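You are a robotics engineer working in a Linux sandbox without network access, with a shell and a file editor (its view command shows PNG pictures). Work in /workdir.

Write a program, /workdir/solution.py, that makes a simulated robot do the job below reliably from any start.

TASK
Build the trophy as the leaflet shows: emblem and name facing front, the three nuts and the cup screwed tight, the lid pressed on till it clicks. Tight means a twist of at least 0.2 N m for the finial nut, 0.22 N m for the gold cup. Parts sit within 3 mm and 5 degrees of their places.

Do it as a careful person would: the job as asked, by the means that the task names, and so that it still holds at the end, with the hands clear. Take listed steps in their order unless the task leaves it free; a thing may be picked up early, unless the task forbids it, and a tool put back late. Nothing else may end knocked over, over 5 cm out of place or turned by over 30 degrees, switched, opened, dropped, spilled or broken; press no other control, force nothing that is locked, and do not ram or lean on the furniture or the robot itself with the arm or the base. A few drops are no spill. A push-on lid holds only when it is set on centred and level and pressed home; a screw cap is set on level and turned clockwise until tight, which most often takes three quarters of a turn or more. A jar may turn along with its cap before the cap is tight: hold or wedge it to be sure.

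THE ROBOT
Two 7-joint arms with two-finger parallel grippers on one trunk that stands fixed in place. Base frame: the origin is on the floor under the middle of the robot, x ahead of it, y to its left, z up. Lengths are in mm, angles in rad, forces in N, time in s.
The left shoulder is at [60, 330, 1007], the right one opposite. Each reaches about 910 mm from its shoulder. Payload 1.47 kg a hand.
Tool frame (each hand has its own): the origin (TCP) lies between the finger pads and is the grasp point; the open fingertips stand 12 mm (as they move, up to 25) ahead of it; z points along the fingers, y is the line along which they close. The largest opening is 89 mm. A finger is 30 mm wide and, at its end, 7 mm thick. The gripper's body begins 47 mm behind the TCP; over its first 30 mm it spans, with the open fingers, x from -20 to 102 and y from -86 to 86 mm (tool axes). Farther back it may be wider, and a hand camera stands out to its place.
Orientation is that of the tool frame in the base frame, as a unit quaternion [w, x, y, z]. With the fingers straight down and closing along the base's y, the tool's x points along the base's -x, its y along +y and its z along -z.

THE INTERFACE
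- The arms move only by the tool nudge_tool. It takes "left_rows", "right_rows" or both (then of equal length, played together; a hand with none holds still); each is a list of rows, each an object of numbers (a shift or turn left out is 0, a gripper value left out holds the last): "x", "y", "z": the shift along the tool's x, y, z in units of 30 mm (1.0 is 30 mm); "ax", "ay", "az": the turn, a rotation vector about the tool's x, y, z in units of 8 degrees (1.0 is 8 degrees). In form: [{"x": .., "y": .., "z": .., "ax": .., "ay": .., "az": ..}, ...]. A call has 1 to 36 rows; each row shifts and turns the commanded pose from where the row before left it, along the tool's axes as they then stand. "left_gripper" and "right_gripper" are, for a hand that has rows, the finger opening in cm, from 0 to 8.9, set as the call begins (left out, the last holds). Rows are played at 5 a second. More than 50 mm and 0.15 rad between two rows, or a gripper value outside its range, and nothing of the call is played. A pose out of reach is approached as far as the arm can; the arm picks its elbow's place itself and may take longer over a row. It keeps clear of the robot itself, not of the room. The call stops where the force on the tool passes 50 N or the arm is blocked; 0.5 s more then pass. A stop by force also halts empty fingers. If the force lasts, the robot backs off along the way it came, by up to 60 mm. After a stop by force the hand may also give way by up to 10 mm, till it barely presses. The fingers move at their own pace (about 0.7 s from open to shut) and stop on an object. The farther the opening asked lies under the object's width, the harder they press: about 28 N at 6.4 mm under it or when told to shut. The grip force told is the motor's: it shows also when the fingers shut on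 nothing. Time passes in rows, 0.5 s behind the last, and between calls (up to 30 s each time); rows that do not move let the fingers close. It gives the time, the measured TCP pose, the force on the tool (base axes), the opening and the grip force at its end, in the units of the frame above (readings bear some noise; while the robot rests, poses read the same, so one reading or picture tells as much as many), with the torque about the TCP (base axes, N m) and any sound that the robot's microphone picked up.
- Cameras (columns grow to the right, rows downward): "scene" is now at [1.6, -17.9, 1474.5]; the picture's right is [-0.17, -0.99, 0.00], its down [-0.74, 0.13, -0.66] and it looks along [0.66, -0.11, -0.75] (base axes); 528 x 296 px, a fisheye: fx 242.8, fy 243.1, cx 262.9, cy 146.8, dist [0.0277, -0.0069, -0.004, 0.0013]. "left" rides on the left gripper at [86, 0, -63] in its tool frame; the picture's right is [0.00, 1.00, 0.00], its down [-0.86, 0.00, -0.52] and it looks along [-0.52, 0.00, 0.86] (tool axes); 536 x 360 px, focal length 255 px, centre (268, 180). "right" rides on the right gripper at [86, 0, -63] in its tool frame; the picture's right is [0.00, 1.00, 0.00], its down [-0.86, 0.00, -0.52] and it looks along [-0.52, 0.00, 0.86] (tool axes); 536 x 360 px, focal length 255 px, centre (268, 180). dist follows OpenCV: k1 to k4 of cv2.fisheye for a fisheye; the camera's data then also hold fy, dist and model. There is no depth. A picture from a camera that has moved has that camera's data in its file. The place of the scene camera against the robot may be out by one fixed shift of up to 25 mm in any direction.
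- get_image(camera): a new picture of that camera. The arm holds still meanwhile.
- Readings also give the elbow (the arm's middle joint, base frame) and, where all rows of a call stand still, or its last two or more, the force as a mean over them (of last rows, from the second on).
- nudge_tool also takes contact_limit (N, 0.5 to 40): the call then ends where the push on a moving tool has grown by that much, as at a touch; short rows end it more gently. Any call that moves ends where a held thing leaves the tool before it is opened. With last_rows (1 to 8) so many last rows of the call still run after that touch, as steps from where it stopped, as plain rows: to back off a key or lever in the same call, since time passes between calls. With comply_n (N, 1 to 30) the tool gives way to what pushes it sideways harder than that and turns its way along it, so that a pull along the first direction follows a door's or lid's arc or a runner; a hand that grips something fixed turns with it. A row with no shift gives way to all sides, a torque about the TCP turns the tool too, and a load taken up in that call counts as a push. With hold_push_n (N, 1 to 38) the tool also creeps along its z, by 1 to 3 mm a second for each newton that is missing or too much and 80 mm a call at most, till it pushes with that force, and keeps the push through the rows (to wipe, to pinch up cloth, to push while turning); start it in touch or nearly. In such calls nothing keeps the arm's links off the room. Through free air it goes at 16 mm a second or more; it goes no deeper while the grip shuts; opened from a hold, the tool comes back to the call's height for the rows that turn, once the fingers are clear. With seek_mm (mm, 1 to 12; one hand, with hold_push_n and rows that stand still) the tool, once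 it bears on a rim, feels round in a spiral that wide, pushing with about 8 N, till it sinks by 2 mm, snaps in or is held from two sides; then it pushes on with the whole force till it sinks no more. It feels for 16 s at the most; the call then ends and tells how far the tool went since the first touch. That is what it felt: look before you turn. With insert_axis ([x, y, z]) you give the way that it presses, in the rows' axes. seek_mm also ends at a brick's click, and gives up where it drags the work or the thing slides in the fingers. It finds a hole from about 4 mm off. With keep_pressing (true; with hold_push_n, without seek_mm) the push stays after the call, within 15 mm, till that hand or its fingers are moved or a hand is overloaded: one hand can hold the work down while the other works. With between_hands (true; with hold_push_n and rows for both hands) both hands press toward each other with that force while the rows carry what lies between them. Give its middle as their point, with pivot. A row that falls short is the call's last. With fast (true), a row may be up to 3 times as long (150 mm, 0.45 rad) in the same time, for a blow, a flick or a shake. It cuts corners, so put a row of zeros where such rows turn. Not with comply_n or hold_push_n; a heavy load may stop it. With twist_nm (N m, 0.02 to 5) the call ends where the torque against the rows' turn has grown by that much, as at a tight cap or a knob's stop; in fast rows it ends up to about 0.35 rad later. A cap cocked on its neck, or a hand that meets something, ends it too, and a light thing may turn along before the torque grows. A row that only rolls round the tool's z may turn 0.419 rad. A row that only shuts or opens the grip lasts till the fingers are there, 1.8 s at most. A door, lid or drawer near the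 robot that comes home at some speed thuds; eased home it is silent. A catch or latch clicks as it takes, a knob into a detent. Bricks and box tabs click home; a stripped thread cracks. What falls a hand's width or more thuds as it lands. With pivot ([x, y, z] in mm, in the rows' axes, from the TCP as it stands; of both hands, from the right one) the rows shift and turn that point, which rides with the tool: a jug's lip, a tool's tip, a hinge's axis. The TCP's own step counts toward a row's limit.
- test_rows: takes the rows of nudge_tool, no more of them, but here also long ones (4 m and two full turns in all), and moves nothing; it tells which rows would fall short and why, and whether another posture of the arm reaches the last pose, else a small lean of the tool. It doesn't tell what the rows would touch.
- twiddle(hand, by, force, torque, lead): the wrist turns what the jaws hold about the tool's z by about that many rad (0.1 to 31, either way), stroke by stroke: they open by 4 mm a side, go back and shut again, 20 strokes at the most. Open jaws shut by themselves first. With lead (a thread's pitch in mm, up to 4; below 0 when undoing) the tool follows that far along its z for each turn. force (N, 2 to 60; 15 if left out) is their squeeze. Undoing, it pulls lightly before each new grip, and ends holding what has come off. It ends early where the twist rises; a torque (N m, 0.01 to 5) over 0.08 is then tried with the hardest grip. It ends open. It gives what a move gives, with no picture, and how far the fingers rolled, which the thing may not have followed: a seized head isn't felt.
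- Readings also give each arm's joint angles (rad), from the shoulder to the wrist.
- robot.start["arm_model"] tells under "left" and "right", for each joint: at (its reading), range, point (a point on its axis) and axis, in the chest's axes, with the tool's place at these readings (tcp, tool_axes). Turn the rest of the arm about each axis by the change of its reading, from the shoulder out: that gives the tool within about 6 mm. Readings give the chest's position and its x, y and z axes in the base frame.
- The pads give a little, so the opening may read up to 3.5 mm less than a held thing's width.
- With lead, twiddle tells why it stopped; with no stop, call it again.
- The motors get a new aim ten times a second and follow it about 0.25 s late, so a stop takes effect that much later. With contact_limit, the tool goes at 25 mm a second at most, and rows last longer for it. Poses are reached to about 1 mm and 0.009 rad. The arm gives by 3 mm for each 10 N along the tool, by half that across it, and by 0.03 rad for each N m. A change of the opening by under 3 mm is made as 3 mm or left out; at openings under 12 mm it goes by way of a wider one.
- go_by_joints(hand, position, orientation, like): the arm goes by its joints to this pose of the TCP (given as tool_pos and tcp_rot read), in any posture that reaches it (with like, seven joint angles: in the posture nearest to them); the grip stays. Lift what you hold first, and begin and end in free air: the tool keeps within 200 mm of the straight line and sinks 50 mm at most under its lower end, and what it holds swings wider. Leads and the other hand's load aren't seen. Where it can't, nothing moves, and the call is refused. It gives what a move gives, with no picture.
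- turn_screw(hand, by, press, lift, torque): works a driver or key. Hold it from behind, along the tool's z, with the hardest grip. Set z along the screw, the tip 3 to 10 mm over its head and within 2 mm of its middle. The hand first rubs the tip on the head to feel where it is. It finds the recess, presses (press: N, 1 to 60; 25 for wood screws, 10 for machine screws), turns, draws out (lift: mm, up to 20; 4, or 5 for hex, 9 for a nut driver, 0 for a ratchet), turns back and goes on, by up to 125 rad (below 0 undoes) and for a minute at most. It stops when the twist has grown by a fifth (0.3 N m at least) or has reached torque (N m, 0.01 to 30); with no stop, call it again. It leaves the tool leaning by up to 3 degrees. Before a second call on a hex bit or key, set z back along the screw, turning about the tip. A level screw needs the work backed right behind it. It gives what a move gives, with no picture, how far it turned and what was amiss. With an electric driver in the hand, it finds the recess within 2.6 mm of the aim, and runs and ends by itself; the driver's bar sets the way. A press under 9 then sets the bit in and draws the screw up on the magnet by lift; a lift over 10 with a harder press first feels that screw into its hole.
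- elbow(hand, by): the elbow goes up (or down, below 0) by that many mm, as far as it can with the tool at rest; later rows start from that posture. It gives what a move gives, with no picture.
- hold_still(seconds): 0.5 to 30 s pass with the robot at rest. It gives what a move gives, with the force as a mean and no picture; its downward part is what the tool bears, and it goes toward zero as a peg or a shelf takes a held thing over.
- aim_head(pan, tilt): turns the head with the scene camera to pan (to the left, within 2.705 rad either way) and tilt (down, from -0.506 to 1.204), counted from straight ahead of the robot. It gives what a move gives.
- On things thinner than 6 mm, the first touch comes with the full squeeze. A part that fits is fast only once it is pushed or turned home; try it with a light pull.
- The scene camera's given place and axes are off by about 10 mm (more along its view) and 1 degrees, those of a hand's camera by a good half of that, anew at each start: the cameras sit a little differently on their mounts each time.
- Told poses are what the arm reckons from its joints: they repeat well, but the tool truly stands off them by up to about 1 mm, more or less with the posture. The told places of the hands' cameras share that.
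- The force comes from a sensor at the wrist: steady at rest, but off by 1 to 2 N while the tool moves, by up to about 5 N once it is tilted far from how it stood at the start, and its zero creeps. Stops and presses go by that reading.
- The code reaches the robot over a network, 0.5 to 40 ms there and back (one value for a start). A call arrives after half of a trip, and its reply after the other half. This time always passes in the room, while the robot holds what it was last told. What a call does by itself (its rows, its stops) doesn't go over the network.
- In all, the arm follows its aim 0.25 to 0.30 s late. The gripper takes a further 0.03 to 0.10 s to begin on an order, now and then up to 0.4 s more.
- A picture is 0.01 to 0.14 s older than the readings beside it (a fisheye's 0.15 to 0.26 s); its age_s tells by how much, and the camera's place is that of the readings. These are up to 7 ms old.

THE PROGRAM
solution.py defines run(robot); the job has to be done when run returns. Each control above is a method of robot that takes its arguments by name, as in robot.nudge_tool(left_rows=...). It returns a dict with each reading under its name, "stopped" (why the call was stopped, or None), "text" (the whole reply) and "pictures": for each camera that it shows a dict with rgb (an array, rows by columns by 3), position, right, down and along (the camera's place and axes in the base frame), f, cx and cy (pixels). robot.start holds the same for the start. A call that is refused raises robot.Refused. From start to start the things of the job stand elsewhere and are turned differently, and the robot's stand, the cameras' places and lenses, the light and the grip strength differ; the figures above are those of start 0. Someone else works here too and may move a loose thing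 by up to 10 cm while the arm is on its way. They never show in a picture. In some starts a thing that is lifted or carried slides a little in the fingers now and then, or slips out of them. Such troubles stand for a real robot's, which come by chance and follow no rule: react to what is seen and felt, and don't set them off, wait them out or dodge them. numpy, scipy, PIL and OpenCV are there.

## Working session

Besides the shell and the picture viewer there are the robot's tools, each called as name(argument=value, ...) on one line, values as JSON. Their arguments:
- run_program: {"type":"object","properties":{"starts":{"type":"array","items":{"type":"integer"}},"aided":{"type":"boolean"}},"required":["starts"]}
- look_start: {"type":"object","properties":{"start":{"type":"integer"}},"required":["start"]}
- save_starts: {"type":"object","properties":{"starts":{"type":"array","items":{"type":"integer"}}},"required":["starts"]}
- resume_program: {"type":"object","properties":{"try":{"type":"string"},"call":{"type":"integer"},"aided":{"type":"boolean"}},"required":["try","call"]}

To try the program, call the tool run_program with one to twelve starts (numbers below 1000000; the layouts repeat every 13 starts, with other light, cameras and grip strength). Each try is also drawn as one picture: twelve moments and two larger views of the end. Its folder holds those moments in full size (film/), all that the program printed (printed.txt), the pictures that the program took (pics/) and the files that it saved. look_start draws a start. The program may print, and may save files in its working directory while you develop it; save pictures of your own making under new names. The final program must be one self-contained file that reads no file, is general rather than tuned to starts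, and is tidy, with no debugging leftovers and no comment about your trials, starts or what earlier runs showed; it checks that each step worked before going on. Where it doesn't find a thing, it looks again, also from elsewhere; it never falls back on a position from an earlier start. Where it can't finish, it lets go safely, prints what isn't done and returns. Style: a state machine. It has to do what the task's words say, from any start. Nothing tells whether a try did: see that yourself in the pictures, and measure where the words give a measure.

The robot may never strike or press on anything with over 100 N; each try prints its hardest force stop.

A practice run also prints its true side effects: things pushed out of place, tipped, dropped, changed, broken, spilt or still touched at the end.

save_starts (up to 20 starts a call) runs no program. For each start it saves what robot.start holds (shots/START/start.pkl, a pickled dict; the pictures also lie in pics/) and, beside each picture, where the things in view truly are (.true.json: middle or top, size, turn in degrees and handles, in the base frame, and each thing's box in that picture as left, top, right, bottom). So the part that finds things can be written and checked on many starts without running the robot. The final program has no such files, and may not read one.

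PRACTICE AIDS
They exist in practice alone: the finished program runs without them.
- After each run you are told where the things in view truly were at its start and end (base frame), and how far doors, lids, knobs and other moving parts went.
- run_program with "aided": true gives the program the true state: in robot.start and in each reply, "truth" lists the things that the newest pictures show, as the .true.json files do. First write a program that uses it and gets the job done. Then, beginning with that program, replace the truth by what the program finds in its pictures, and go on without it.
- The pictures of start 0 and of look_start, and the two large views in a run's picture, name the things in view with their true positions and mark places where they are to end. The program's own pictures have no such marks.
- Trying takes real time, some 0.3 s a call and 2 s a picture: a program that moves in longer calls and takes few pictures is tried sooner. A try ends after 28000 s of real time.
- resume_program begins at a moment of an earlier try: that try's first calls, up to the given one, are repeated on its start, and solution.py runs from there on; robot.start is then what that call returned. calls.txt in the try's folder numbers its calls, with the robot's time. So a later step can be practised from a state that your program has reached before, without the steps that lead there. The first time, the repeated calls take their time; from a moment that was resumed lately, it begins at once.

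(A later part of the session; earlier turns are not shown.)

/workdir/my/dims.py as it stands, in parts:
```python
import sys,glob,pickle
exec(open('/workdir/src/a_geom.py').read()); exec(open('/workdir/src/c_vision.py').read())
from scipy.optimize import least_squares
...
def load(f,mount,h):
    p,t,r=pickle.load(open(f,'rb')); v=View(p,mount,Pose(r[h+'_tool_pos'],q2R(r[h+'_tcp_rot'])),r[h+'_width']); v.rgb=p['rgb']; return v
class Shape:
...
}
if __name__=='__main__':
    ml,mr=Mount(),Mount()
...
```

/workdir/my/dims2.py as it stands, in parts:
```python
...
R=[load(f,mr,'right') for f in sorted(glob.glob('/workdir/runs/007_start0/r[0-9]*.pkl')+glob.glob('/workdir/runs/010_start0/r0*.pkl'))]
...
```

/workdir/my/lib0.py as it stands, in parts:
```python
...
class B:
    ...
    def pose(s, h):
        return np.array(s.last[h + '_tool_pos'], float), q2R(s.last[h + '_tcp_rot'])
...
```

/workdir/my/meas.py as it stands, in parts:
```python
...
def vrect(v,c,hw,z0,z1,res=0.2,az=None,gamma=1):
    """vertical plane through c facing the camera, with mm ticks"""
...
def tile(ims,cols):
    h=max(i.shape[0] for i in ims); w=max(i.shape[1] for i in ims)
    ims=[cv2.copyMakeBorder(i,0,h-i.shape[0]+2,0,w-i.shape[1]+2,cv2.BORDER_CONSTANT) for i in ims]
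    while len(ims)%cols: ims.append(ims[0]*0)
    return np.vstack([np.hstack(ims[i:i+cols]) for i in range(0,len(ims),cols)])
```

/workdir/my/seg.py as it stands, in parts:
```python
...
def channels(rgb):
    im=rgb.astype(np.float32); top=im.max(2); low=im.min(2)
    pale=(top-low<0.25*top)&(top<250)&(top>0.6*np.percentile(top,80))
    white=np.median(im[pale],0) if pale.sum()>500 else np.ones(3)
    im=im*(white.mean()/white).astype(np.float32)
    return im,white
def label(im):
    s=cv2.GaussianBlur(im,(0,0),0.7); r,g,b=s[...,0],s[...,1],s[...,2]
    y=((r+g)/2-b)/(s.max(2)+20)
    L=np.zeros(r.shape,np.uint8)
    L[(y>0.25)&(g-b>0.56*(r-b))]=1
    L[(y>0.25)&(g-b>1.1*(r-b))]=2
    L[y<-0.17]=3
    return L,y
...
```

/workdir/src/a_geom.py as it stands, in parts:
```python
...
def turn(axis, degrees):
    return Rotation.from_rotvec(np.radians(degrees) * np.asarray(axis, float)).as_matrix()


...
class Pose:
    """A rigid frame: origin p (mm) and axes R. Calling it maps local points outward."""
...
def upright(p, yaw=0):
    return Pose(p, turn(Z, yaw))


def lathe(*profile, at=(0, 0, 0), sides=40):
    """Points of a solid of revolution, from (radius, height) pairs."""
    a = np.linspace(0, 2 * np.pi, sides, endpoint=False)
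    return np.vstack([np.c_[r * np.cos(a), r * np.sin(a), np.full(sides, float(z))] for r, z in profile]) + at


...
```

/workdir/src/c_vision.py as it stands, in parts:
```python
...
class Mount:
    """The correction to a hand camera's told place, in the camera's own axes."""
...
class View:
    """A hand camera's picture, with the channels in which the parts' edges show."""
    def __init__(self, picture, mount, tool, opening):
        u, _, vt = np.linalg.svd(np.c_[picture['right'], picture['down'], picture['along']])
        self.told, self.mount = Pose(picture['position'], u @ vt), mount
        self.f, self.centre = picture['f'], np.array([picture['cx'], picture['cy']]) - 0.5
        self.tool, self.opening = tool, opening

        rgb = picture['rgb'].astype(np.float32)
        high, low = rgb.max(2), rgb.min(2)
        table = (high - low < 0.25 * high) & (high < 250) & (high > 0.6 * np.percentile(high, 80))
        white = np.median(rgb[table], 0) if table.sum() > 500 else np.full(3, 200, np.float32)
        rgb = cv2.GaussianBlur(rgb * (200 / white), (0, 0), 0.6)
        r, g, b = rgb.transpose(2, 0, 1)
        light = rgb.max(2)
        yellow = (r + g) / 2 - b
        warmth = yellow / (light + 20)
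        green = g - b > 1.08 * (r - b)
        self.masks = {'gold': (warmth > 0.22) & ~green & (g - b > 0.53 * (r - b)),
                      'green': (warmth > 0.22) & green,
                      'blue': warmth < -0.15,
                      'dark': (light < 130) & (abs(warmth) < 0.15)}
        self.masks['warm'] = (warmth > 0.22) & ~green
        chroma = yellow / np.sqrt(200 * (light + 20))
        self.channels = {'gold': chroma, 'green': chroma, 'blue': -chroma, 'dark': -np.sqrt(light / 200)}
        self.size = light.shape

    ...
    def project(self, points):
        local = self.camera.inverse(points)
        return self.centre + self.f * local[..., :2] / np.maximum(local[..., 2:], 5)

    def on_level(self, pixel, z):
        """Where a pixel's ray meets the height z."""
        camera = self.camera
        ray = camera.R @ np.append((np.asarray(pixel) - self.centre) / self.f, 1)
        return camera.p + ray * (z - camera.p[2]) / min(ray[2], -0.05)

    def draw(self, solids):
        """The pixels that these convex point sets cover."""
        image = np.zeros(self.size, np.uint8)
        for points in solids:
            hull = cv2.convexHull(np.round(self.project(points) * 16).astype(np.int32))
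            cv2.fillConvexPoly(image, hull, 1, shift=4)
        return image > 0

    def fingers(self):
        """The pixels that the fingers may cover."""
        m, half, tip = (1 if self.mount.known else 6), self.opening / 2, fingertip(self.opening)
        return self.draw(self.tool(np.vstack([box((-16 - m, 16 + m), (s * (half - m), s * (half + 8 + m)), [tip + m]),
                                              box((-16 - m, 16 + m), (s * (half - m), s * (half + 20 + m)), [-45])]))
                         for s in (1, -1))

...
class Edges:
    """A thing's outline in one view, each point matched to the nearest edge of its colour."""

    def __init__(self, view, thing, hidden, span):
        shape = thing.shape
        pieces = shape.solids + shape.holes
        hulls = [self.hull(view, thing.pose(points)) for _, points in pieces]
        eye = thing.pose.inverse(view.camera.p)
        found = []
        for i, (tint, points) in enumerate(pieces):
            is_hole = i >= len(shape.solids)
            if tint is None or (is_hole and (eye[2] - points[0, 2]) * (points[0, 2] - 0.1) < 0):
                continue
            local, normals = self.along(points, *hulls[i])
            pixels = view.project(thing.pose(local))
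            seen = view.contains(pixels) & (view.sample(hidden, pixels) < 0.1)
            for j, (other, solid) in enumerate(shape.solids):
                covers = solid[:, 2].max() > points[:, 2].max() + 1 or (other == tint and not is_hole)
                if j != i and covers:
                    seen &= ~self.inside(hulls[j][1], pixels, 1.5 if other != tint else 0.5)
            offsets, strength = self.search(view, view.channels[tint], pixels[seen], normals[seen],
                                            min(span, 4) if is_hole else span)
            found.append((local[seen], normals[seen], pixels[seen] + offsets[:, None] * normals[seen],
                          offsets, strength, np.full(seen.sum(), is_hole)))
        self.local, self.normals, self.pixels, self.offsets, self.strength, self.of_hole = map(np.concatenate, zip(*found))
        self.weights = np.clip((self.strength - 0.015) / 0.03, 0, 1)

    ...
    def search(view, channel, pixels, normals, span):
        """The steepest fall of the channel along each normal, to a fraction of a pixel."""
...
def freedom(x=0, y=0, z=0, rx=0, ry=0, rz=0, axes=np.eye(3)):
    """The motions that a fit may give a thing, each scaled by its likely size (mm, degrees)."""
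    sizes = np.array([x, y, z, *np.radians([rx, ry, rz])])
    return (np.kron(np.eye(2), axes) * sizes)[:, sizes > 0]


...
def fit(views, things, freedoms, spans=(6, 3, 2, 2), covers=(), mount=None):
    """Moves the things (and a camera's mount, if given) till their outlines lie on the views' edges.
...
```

```bash
cd /workdir/my; python3 - <<'E'
s=open('/workdir/src/c_vision.py').read()
s=s.replace("'dark': -np.sqrt(light / 200)}","'dark': -light / 200}")
s=s.replace("""            offsets, strength = self.search(view, view.channels[tint], pixels[seen], normals[seen],
                                            min(span, 4) if is_hole else span)
""","""            shrunk = pixels[seen] - normals[seen] * (0.6 if is_hole else self.SHRINK[tint])
            offsets, strength = self.search(view, view.channels[tint], shrunk, normals[seen],
                                            min(span, 4) if is_hole else span)
""")
s=s.replace('''each point matched to the nearest edge of its colour."""
''','''each point matched to the nearest edge of its colour."""

    SHRINK = {'gold': 0.8, 'green': 0.8, 'blue': 1.2, 'dark': 0}  # px by which blur draws an edge inward
''')
open('/workdir/src/c_vision.py','w').write(s)
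E
python3 dims2.py; python3 - <<'E'
from meas import *
ims=[vrect(R[i],(858,-427),70,735,820,res=0.2,gamma=.8) for i in (7,9,10)]+[vrect(R[i],(746,-377),45,735,790,res=0.13,gamma=.8) for i in (7,8,12)]
cv2.imwrite('v.png',tile(ims,3))
E
```

```text
('lid', array([ 745.66347433, -377.24024079]), 0)
('cup', array([ 856.85757302, -427.12674371]), 25)
time 2.2833101749420166 [(array([ 2.85, -2.96, -0.42]), array([ 0.22,  0.81, -0.18])), (array([-5.62,  2.31, -3.68]), array([-0.68, -0.13, -0.08]))]
time 2.004678964614868 [(array([ 2.78, -3.01, -0.46]), array([ 0.24,  0.83, -0.17])), (array([-5.49,  2.3 , -3.97]), array([-0.67, -0.17, -0.12]))]
time 1.9649238586425781 [(array([ 2.79, -2.99, -0.45]), array([ 0.25,  0.82, -0.17])), (array([-5.47,  2.35, -4.  ]), array([-0.67, -0.17, -0.12]))]
ring [17.88 11.41  4.67] mad 0.29 [([610.5, 42.5], 0.0, np.float64(0.99)), ([735.5, 105.0], 0.0, np.float64(0.84)), ([643.1, 119.7], 0.0, np.float64(1.0)), ([604.4, 177.1], 0.0, np.float64(0.99)), ([590.4, 259.1], 0.0, np.float64(0.96)), ([687.5, 255.1], 0.0, np.float64(0.95))]
blue [13.49 69.65  4.64] mad 0.31 [([805.4, 133.4], 0.0, np.float64(0.88)), ([742.5, 160.1], 0.0, np.float64(0.88))]
green [13.56 69.59  4.68] mad 0.27 [([768.3, 261.4], 0.0, np.float64(0.98))]
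collar [15.16  9.41  4.68] mad 0.31 [([675.9, -382.8], 0.0, np.float64(0.99))]
nut [13.1  12.38  1.8  26.45] mad 0.26 [([596.4, -123.5], 0.0, np.float64(0.97)), ([593.9, -182.7], 0.0, np.float64(0.94)), ([592.0, -243.7], 0.0, np.float64(1.0))]
stem [15.37  5.08 11.63 25.56  4.62] mad 0.22 [([612.5, -295.4], 0.0, np.float64(0.93))]
deck [79.57  9.41 17.4  24.55  5.3  57.93] mad 0.32 [([747.0, -228.2], 7.4, np.float64(0.92))]
base [88.04 82.13 80.69  3.07 28.79 16.87 36.11 74.28  8.09 45.74 37.22] mad 0.41 [([746.3, -25.6], -0.0, np.float64(0.85))]
lid [30.19  4.78  8.08 10.13 18.01  7.34 31.79  4.02 36.95] mad 0.26 [([746.0, -377.4], 0.0, np.float64(0.98))]
medal [10.94 11.25 15.11 21.1   4.52  4.36 35.64] mad 0.37 [([800.7, 346.2], -29.7, np.float64(0.94))]
cup [16.74 14.23 17.76 14.15 14.9  26.05 31.82 28.97 44.43 30.49 66.27] mad 0.39 [([862.0, -427.4], 25.0, np.float64(0.67))]
```

View /workdir/my/v.png

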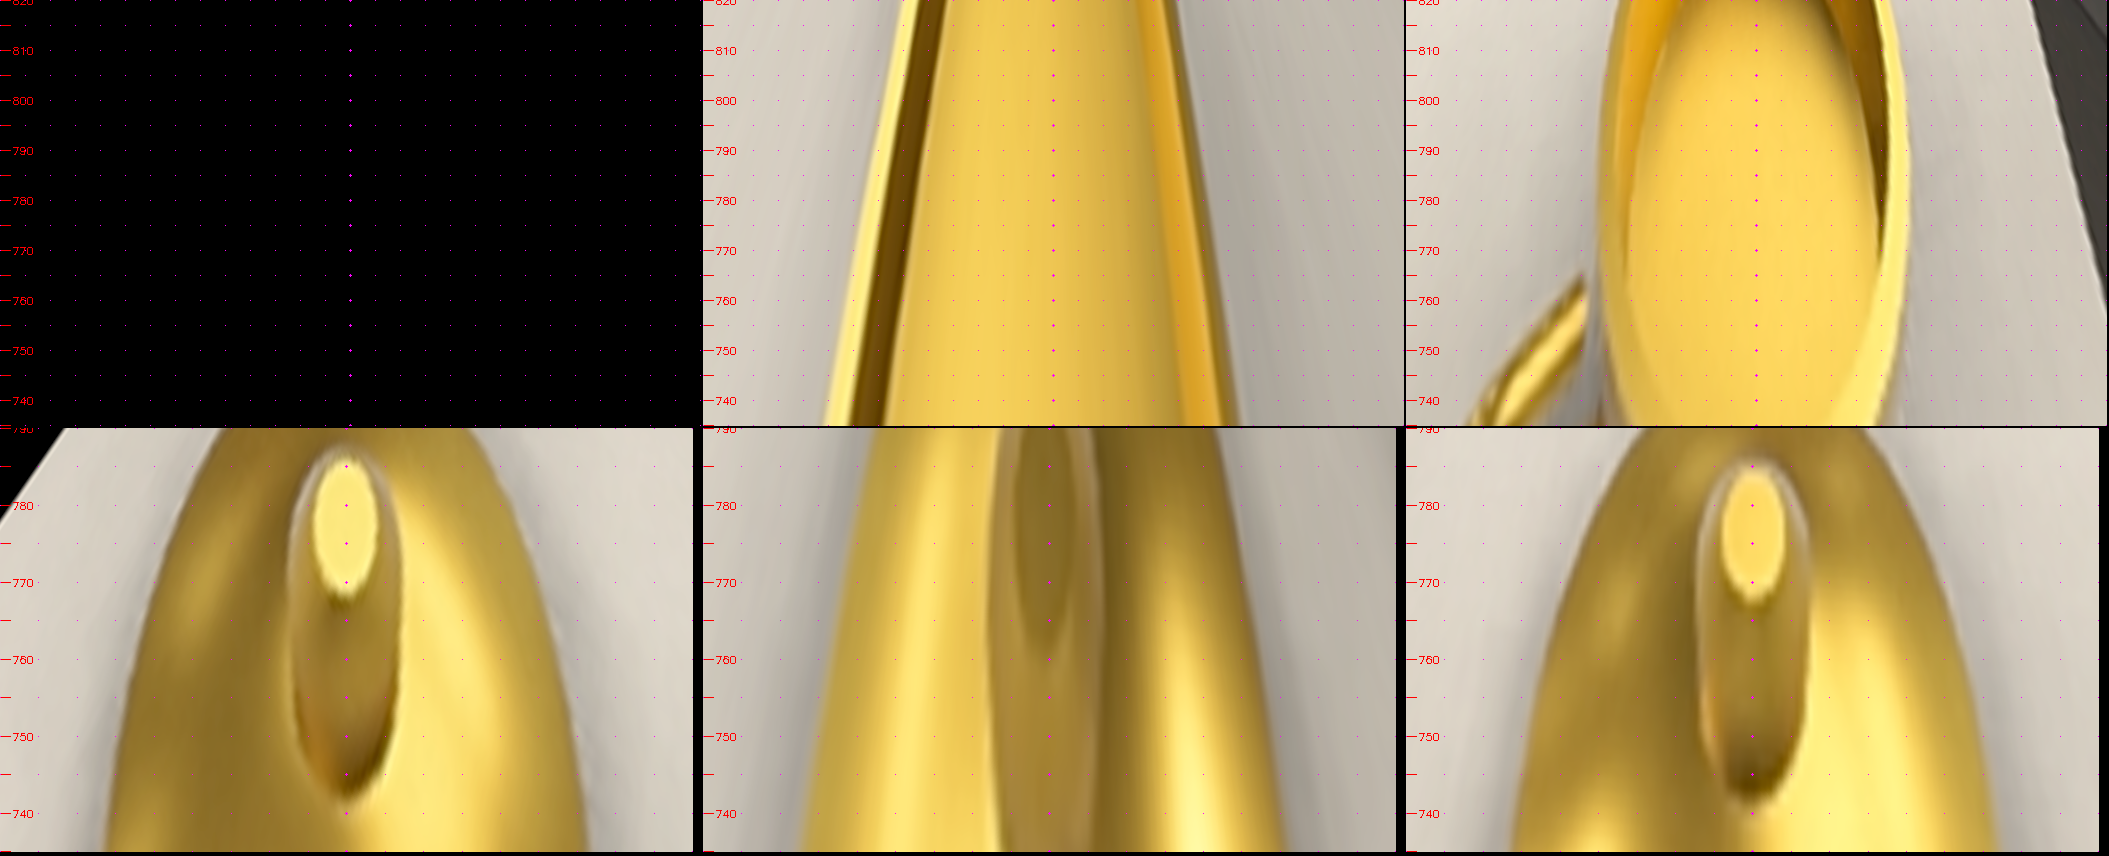

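```bash
cd /workdir/my; python3 - <<'E'
from dims import *
import json
ims=[]
for s in (0,1,5,8):
    tr={}
    for f in glob.glob(f'/workdir/shots/{s}/pics/*.true.json'):
        for o in json.load(open(f)): tr[o['name']]=o['centre']
    for nm in ('name plate','emblem medallion'):
      if nm not in tr: continue
      for i in (0,2,3,5):
        v=load(f'/workdir/runs/010_start{s}/l{i:02d}.pkl',Mount(),'left'); c=v.project(tr[nm])
        ims.append(cv2.resize(cv2.getRectSubPix(v.rgb[...,::-1].copy(),(130,130) if nm[0]=='n' else (86,86),(float(c[0]),float(c[1]))),(200,200),interpolation=cv2.INTER_CUBIC))
while len(ims)%8: ims.append(ims[0]*0)
cv2.imwrite('v.png',np.vstack([np.hstack(ims[i:i+8]) for i in range(0,len(ims),8)]))
E
```

```text
Traceback (most recent call last):
  File "<stdin>", line 7, in <module>
TypeError: string indices must be integers, not 'str'
```

View /workdir/my/v.png

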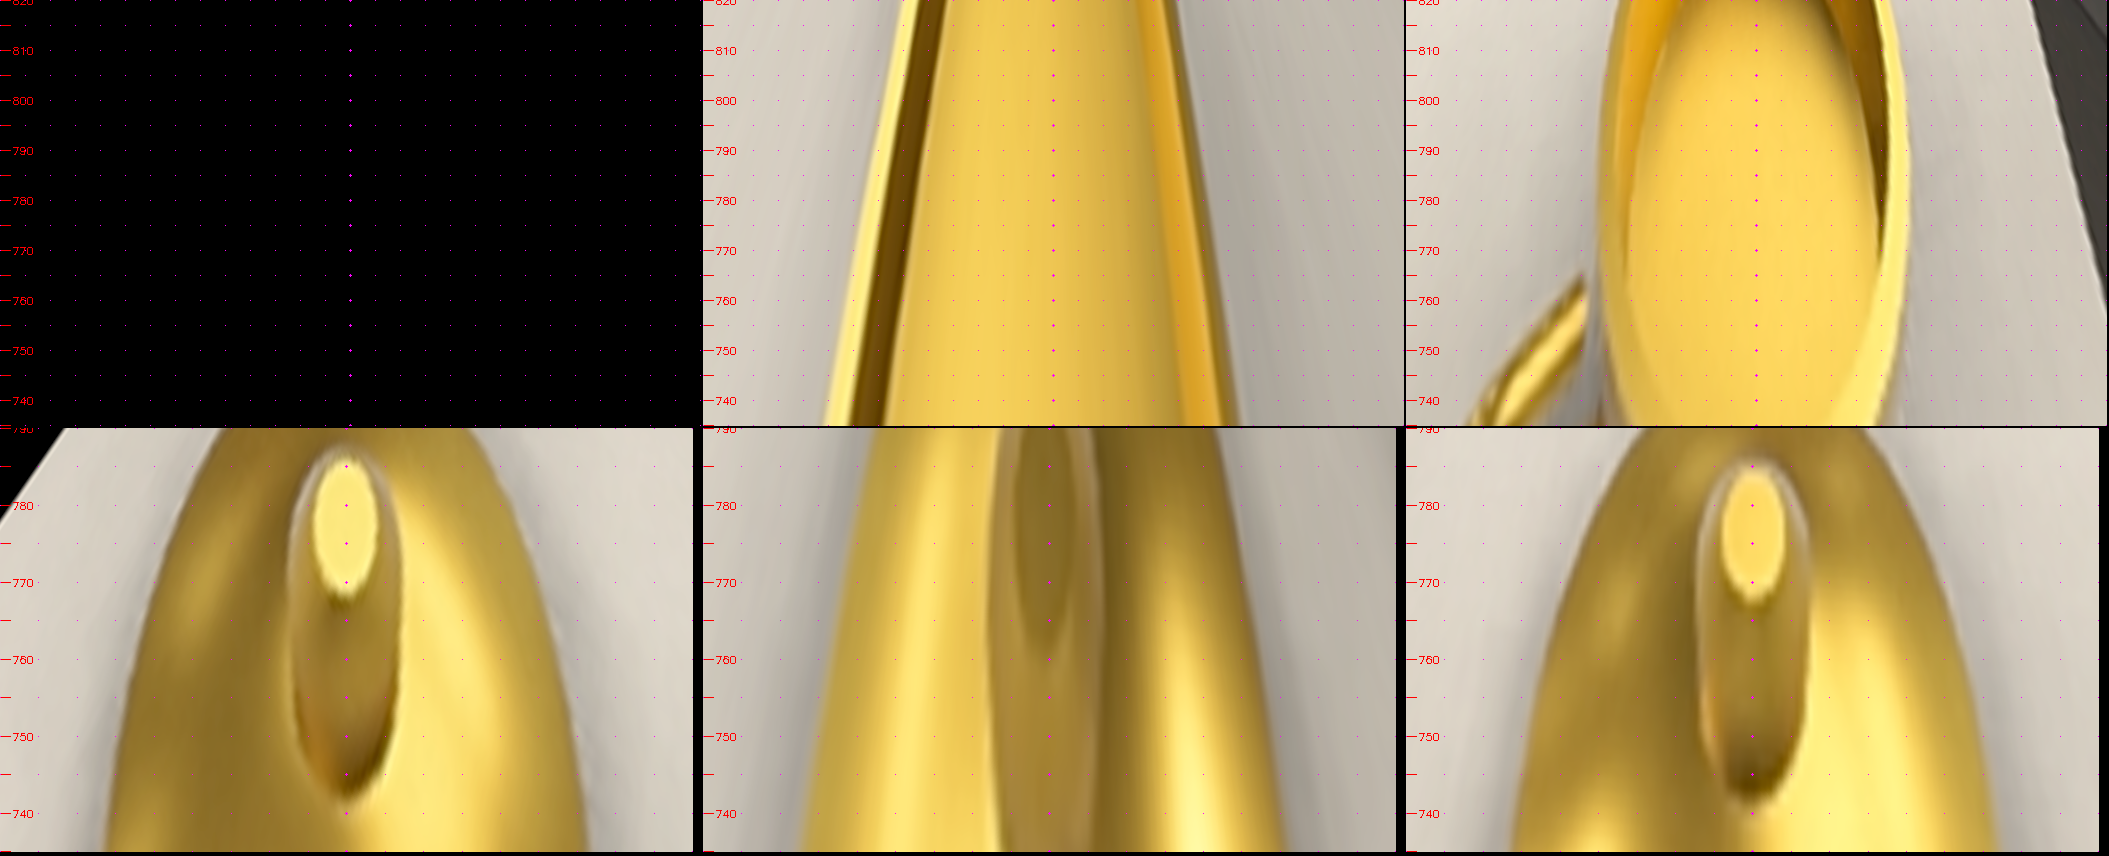

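```bash
cd /workdir/my; cat >> dims.py <<'E'
import json
def truth(s):
    tr={}
    for f in glob.glob(f'/workdir/shots/{s%13}/pics/*.true.json'):
        for o in json.load(open(f))['things']: tr[(o['name'],tuple(o['centre']))]=o
    return list(tr.values())
E
python3 - <<'E'
from dims import *
ims=[]
for s in (0,1,5,8):
    tr={o['name']:o['centre'] for o in truth(s)}
    for nm in ('name plate','emblem medallion'):
      if nm not in tr: continue
      for i in (0,2,3,5):
        v=load(f'/workdir/runs/010_start{s}/l{i:02d}.pkl',Mount(),'left'); c=np.clip(v.project(tr[nm]),0,(535,359))
        ims.append(cv2.resize(cv2.getRectSubPix(v.rgb[...,::-1].copy(),(130,130) if nm[0]=='n' else (86,86),(float(c[0]),float(c[1]))),(200,200),interpolation=cv2.INTER_CUBIC))
while len(ims)%8: ims.append(ims[0]*0)
cv2.imwrite('v.png',np.vstack([np.hstack(ims[i:i+8]) for i in range(0,len(ims),8)]))
E
```

```text
(no output)
```

View /workdir/my/v.png

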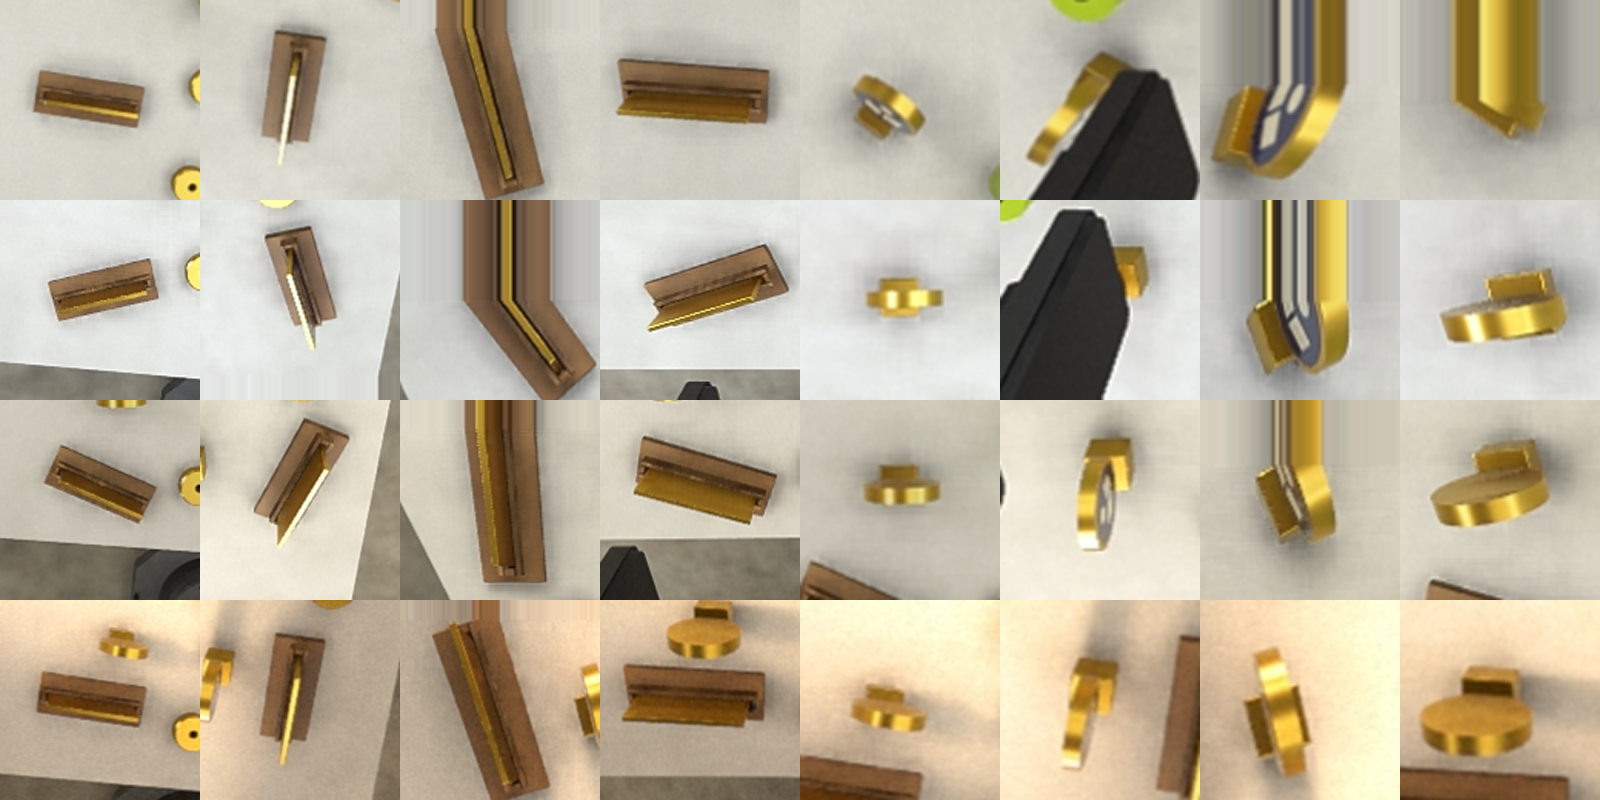

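```bash
cd /workdir/src && cat > b_parts.py <<'E'


# ---------------------------------------------------------------- the parts

class Shape:
    """A kind of thing: convex solids and flat holes, each with its tint.

    Its origin is the middle of its underside; x points to the rear of the trophy.
    The first `marks` solids make the blob of colour by which it is found.
    `period` is the turn (degrees) after which it looks the same, 0 if it is round.
    """

    def __init__(self, name, solids, holes=(), period=0, marks=None):
        self.name, self.solids, self.holes, self.period = name, list(solids), list(holes), period
        self.marks = [points for _, points in self.solids[:marks]]
        self.tint = self.solids[0][0]
        self.points = np.vstack([points for _, points in self.solids])
        self.height = self.points[:, 2].max()
        self.radius = np.hypot(*self.points[:, :2].T).max()


def tube(name, tint, *profile):
    height = profile[-1][1]
    return Shape(name, [(tint, lathe(*profile))], [('dark', lathe((4.7, height))), ('dark', lathe((4.7, 0)))])


SLAB_TOP, ROD_TOP, SLOT_X = 29, 141, -74.3
RODS = [turn(Z, a) @ (58 * X) for a in (0, -120, 120)]  # rear, right, left

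BASE = Shape('base', [('gold', box((-16.5, 16.5), (-16.5, 16.5), (SLAB_TOP, 36.5))),
                      ('gold', box((SLOT_X - 7.8, SLOT_X + 7.8), (-45.7, 45.7), (SLAB_TOP, 36.5))),
                      ('dark', box((-88, 82), (-80.6, 80.6), (3, SLAB_TOP)))]
             + [(None, lathe((4, SLAB_TOP), (4, ROD_TOP), at=rod, sides=12)) for rod in RODS], period=360, marks=1)
DECK = Shape('deck', [('gold', lathe((17.4, 9.5), (17.4, 24.5))), ('dark', lathe((79.6, 0), (79.6, 9.5), sides=72)),
                      (None, lathe((4, 24.5), (4, 68), sides=12))],
             [('dark', lathe((5.3, 9.5), at=rod)) for rod in RODS], period=120, marks=1)
RING = tube('ring', 'gold', (17.9, 0), (17.9, 11.7))
BLUE_COLUMN = tube('blue column', 'blue', (13.5, 0), (13.5, 69.8))
GREEN_COLUMN = tube('green column', 'green', (13.5, 0), (13.5, 69.8))
STEM = tube('stem', 'blue', (15.4, 0), (15.4, 5), (11.6, 25.8))
COLLAR = tube('collar', 'green', (15.2, 0), (15.2, 9.7))
NUT = Shape('nut', [('gold', lathe((13.1, 0), (13.1, 12.2), (2, 26)))])
LID = Shape('lid', [('gold', lathe((30.2, 4.8), (30.2, 8), (10, 18))), ('gold', lathe((7.3, 18), (7.3, 32), (4, 37))),
                    ('gold', lathe((26, 0), (26, 4.8)))])
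CUP = Shape('cup', [('gold', lathe((14, 15), (26, 32), (29, 44), (30.5, 66))), ('gold', lathe((16, 0), (11, 15)))]
            + [('gold', box((-3, 3), (28 * s, 52 * s), (36, 58))) for s in (1, -1)], period=180)
MEDALLION = Shape('medallion', [('gold', lathe((21, -4.5), (21, 4.5))[:, [2, 0, 1]] + 35.7 * Z),
                                ('gold', box((-11, 11), (-11, 11), (0, 15)))], period=180)
PLATE = Shape('name plate', [('gold', box((-2, 2), (-40, 40), (0, 34)))], period=180)
HOLDER = Shape('plate holder', [('gold', box((-19, 19), (-51, 51), (0, 6))), ('gold', box((-7, 7), (-45, 45), (6, 15)))],
               period=180)
FULL_HOLDER = Shape('name plate in its holder', HOLDER.solids + [('gold', PLATE.points + 6 * Z)], period=180)

KIT = {BASE: 1, FULL_HOLDER: 1, MEDALLION: 1, RING: 6, GREEN_COLUMN: 1, BLUE_COLUMN: 2, DECK: 1, NUT: 3,
       STEM: 1, COLLAR: 1, CUP: 1, LID: 1}


class Thing:
    def __init__(self, shape, pose):
        self.shape, self.pose = shape, pose

    @property
    def middle(self):
        return self.pose(Z * self.shape.height / 2)

    @property
    def solids(self):
        return [self.pose(points) for _, points in self.shape.solids]
E
python3 - <<'E'
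s=open('c_vision.py').read()
s=s.replace("""        self.masks = {'gold': (warmth > 0.22) & ~green & (g - b > 0.53 * (r - b)),
                      'green': (warmth > 0.22) & green,
                      'blue': warmth < -0.15,
                      'dark': (light < 130) & (abs(warmth) < 0.15)}
        self.masks['warm'] = (warmth > 0.22) & ~green
""","""        self.masks = {'gold': (warmth > 0.2) & ~green, 'green': (warmth > 0.2) & green,
                      'blue': warmth < -0.14, 'dark': (light < 155) & (abs(warmth) < 0.2)}
""")
s+='''

def on_table(shape):
    return freedom(x=5, y=5, rz=8 if shape.period else 0)


class Blob:
    """A patch of one tint in a view, to which shapes can be held."""

    def __init__(self, view, pixels, blind):
        self.view, self.pixels, self.blind = view, pixels, blind
        self.area, self.centre = self.measure(pixels)

    @staticmethod
    def measure(pixels):
        m = cv2.moments(pixels.view(np.uint8), True)
        return m['m00'], np.array([m['m10'], m['m01']]) / max(m['m00'], 1)

    def overlap(self, thing):
        """Shared area over joint area, the ratio of the areas, and the centre of the thing's patch."""
        patch = self.view.draw(map(thing.pose, thing.shape.marks)) & ~self.blind
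        area, centre = self.measure(patch)
        shared = np.count_nonzero(patch & self.pixels)
        return shared / (area + self.area - shared), area / self.area, centre

    def match(self, shape, table):
        """The shape, standing where it covers this blob best, and how well; None if it doesn't suit."""
        view, level = self.view, table + np.vstack(shape.marks)[:, 2].mean()
        whole = len(shape.marks) == len(shape.solids)
        foot = view.on_level(self.centre, level) * (1, 1, 0) + table * Z
        best, thing = 0.6, None
        for yaw in range(-90, 90, 15) if shape.period and whole else [0]:
            trial = Thing(shape, upright(foot, yaw))
            _, ratio, centre = self.overlap(trial)
            if not 0.5 < ratio < 2:
                break
            trial.pose.p += view.on_level(self.centre, level) - view.on_level(centre, level)
            overlap = self.overlap(trial)[0]
            if overlap > best:
                best, thing = overlap, trial
        if thing is None or coverage(view, thing, self.blind) < 0.45:
            return None
        if not whole:
            hidden = self.blind.astype(np.float32)
            trials = [Thing(shape, upright(thing.pose.p, yaw - shape.period / 2)) for yaw in range(0, shape.period, 5)]
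            thing = max(trials, key=lambda t: np.minimum(Edges(view, t, hidden, 3).strength, 0.15).sum())
        (share, seen), = fit([view], [thing], [on_table(shape)], spans=(4, 2))
        score = share * self.overlap(thing)[0] if whole else share * coverage(view, thing, self.blind)
        return (score, thing) if seen >= 20 and score > 0.55 else None


def coverage(view, thing, blind):
    """The share of the thing's visible pixels that have one of its tints, by its worst solid."""
    tinted = np.any([view.masks[tint] for tint, _ in thing.shape.solids if tint], 0)
    patches = [(tint, view.draw([thing.pose(points)]) & ~blind) for tint, points in thing.shape.solids if tint]
    return min([(tinted if tint == 'dark' else view.masks[tint])[patch].mean() for tint, patch in patches
                if np.count_nonzero(patch) > 30], default=1)


def detect(view, shapes, table):
    """What stands on the table in this view, as (score, thing), the best reading of each blob."""
    blind, found = view.fingers(), []
    for tint in {shape.tint for shape in shapes}:
        mask = cv2.morphologyEx((view.masks[tint] & ~blind).view(np.uint8), cv2.MORPH_CLOSE, np.ones((3, 3)))
        for contour in cv2.findContours(mask, cv2.RETR_EXTERNAL, cv2.CHAIN_APPROX_SIMPLE)[0]:
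            if cv2.contourArea(contour) < 90:
                continue
            blob = Blob(view, (cv2.drawContours(np.zeros_like(mask), [contour], -1, 1, -1) > 0) & ~blind, blind)
            readings = filter(None, (blob.match(shape, table) for shape in shapes if shape.tint == tint))
            found += sorted(readings, key=lambda reading: -reading[0])[:1]
    return found
'''
open('c_vision.py','w').write(s)
E
cat > /workdir/my/vt.py <<'E'
import sys,glob,pickle,json,time
for f in ('a_geom','b_parts','c_vision'): exec(compile(open(f'/workdir/src/{f}.py').read(),f,'exec'))
def q2R(q): return Rotation.from_quat([q[1],q[2],q[3],q[0]]).as_matrix()
def load(f,mount,h):
    p,t,r=pickle.load(open(f,'rb')); v=View(p,mount,Pose(r[h+'_tool_pos'],q2R(r[h+'_tcp_rot'])),r[h+'_width']); v.rgb=p['rgb']; return v
def truth(s):
    tr={}
    for f in glob.glob(f'/workdir/shots/{s%13}/pics/*.true.json'):
        for o in json.load(open(f))['things']: tr[(o['name'],tuple(o['centre']))]=o
    return list(tr.values())
def overlay(v,things,sc=1,crop=None,label=None):
    im=cv2.resize(v.rgb[...,::-1],None,fx=sc,fy=sc,interpolation=cv2.INTER_CUBIC); hid=v.fingers().astype(np.float32)
    for k,t in enumerate(things):
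        e=Edges(v,t,hid,2); P=v.project(t.pose(e.local))
        for p,o,w in zip(P,e.offsets,e.weights):
            cv2.circle(im,tuple(np.round((p+.5)*sc-.5).astype(int)),0 if sc<2.5 else 1,(0,0,255) if abs(o)<1.3 and w>.3 else (255,0,255),-1)
        if label: cv2.putText(im,label[k],tuple((v.project(t.middle)*sc+(8,-8)).astype(int)),0,0.38,(0,0,200),1)
    if crop is not None:
        c=(np.clip(v.project(crop[0]),0,(535,359))*sc).astype(int); im=cv2.getRectSubPix(im,(crop[1],crop[1]),(float(c[0]),float(c[1])))
    return im
def grid(ims,cols):
    ims=list(ims)
    while len(ims)%cols: ims.append(ims[0]*0)
    return np.vstack([np.hstack(ims[i:i+cols]) for i in range(0,len(ims),cols)])
if __name__=='__main__':
    s=int(sys.argv[1]); ims=[]
    for h in ('left','right'):
        m=Mount()
        for i in range(6):
            v=load(f'/workdir/runs/010_start{s}/{h[0]}{i:02d}.pkl',m,h); t0=time.time(); F=detect(v,list(KIT),740); print(round(time.time()-t0,1),end=' ')
            ims.append(overlay(v,[t for _,t in F],label=['%s %d'%(t.shape.name[:6],100*q) for q,t in F]))
    cv2.imwrite('/workdir/my/v.png',grid(ims,3))
E
cd /workdir/my; python3 vt.py 8
```

```text
0.5 0.9 0.4 0.5 0.4 0.4 0.3 0.6 0.2 0.3 0.5 0.3 
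```

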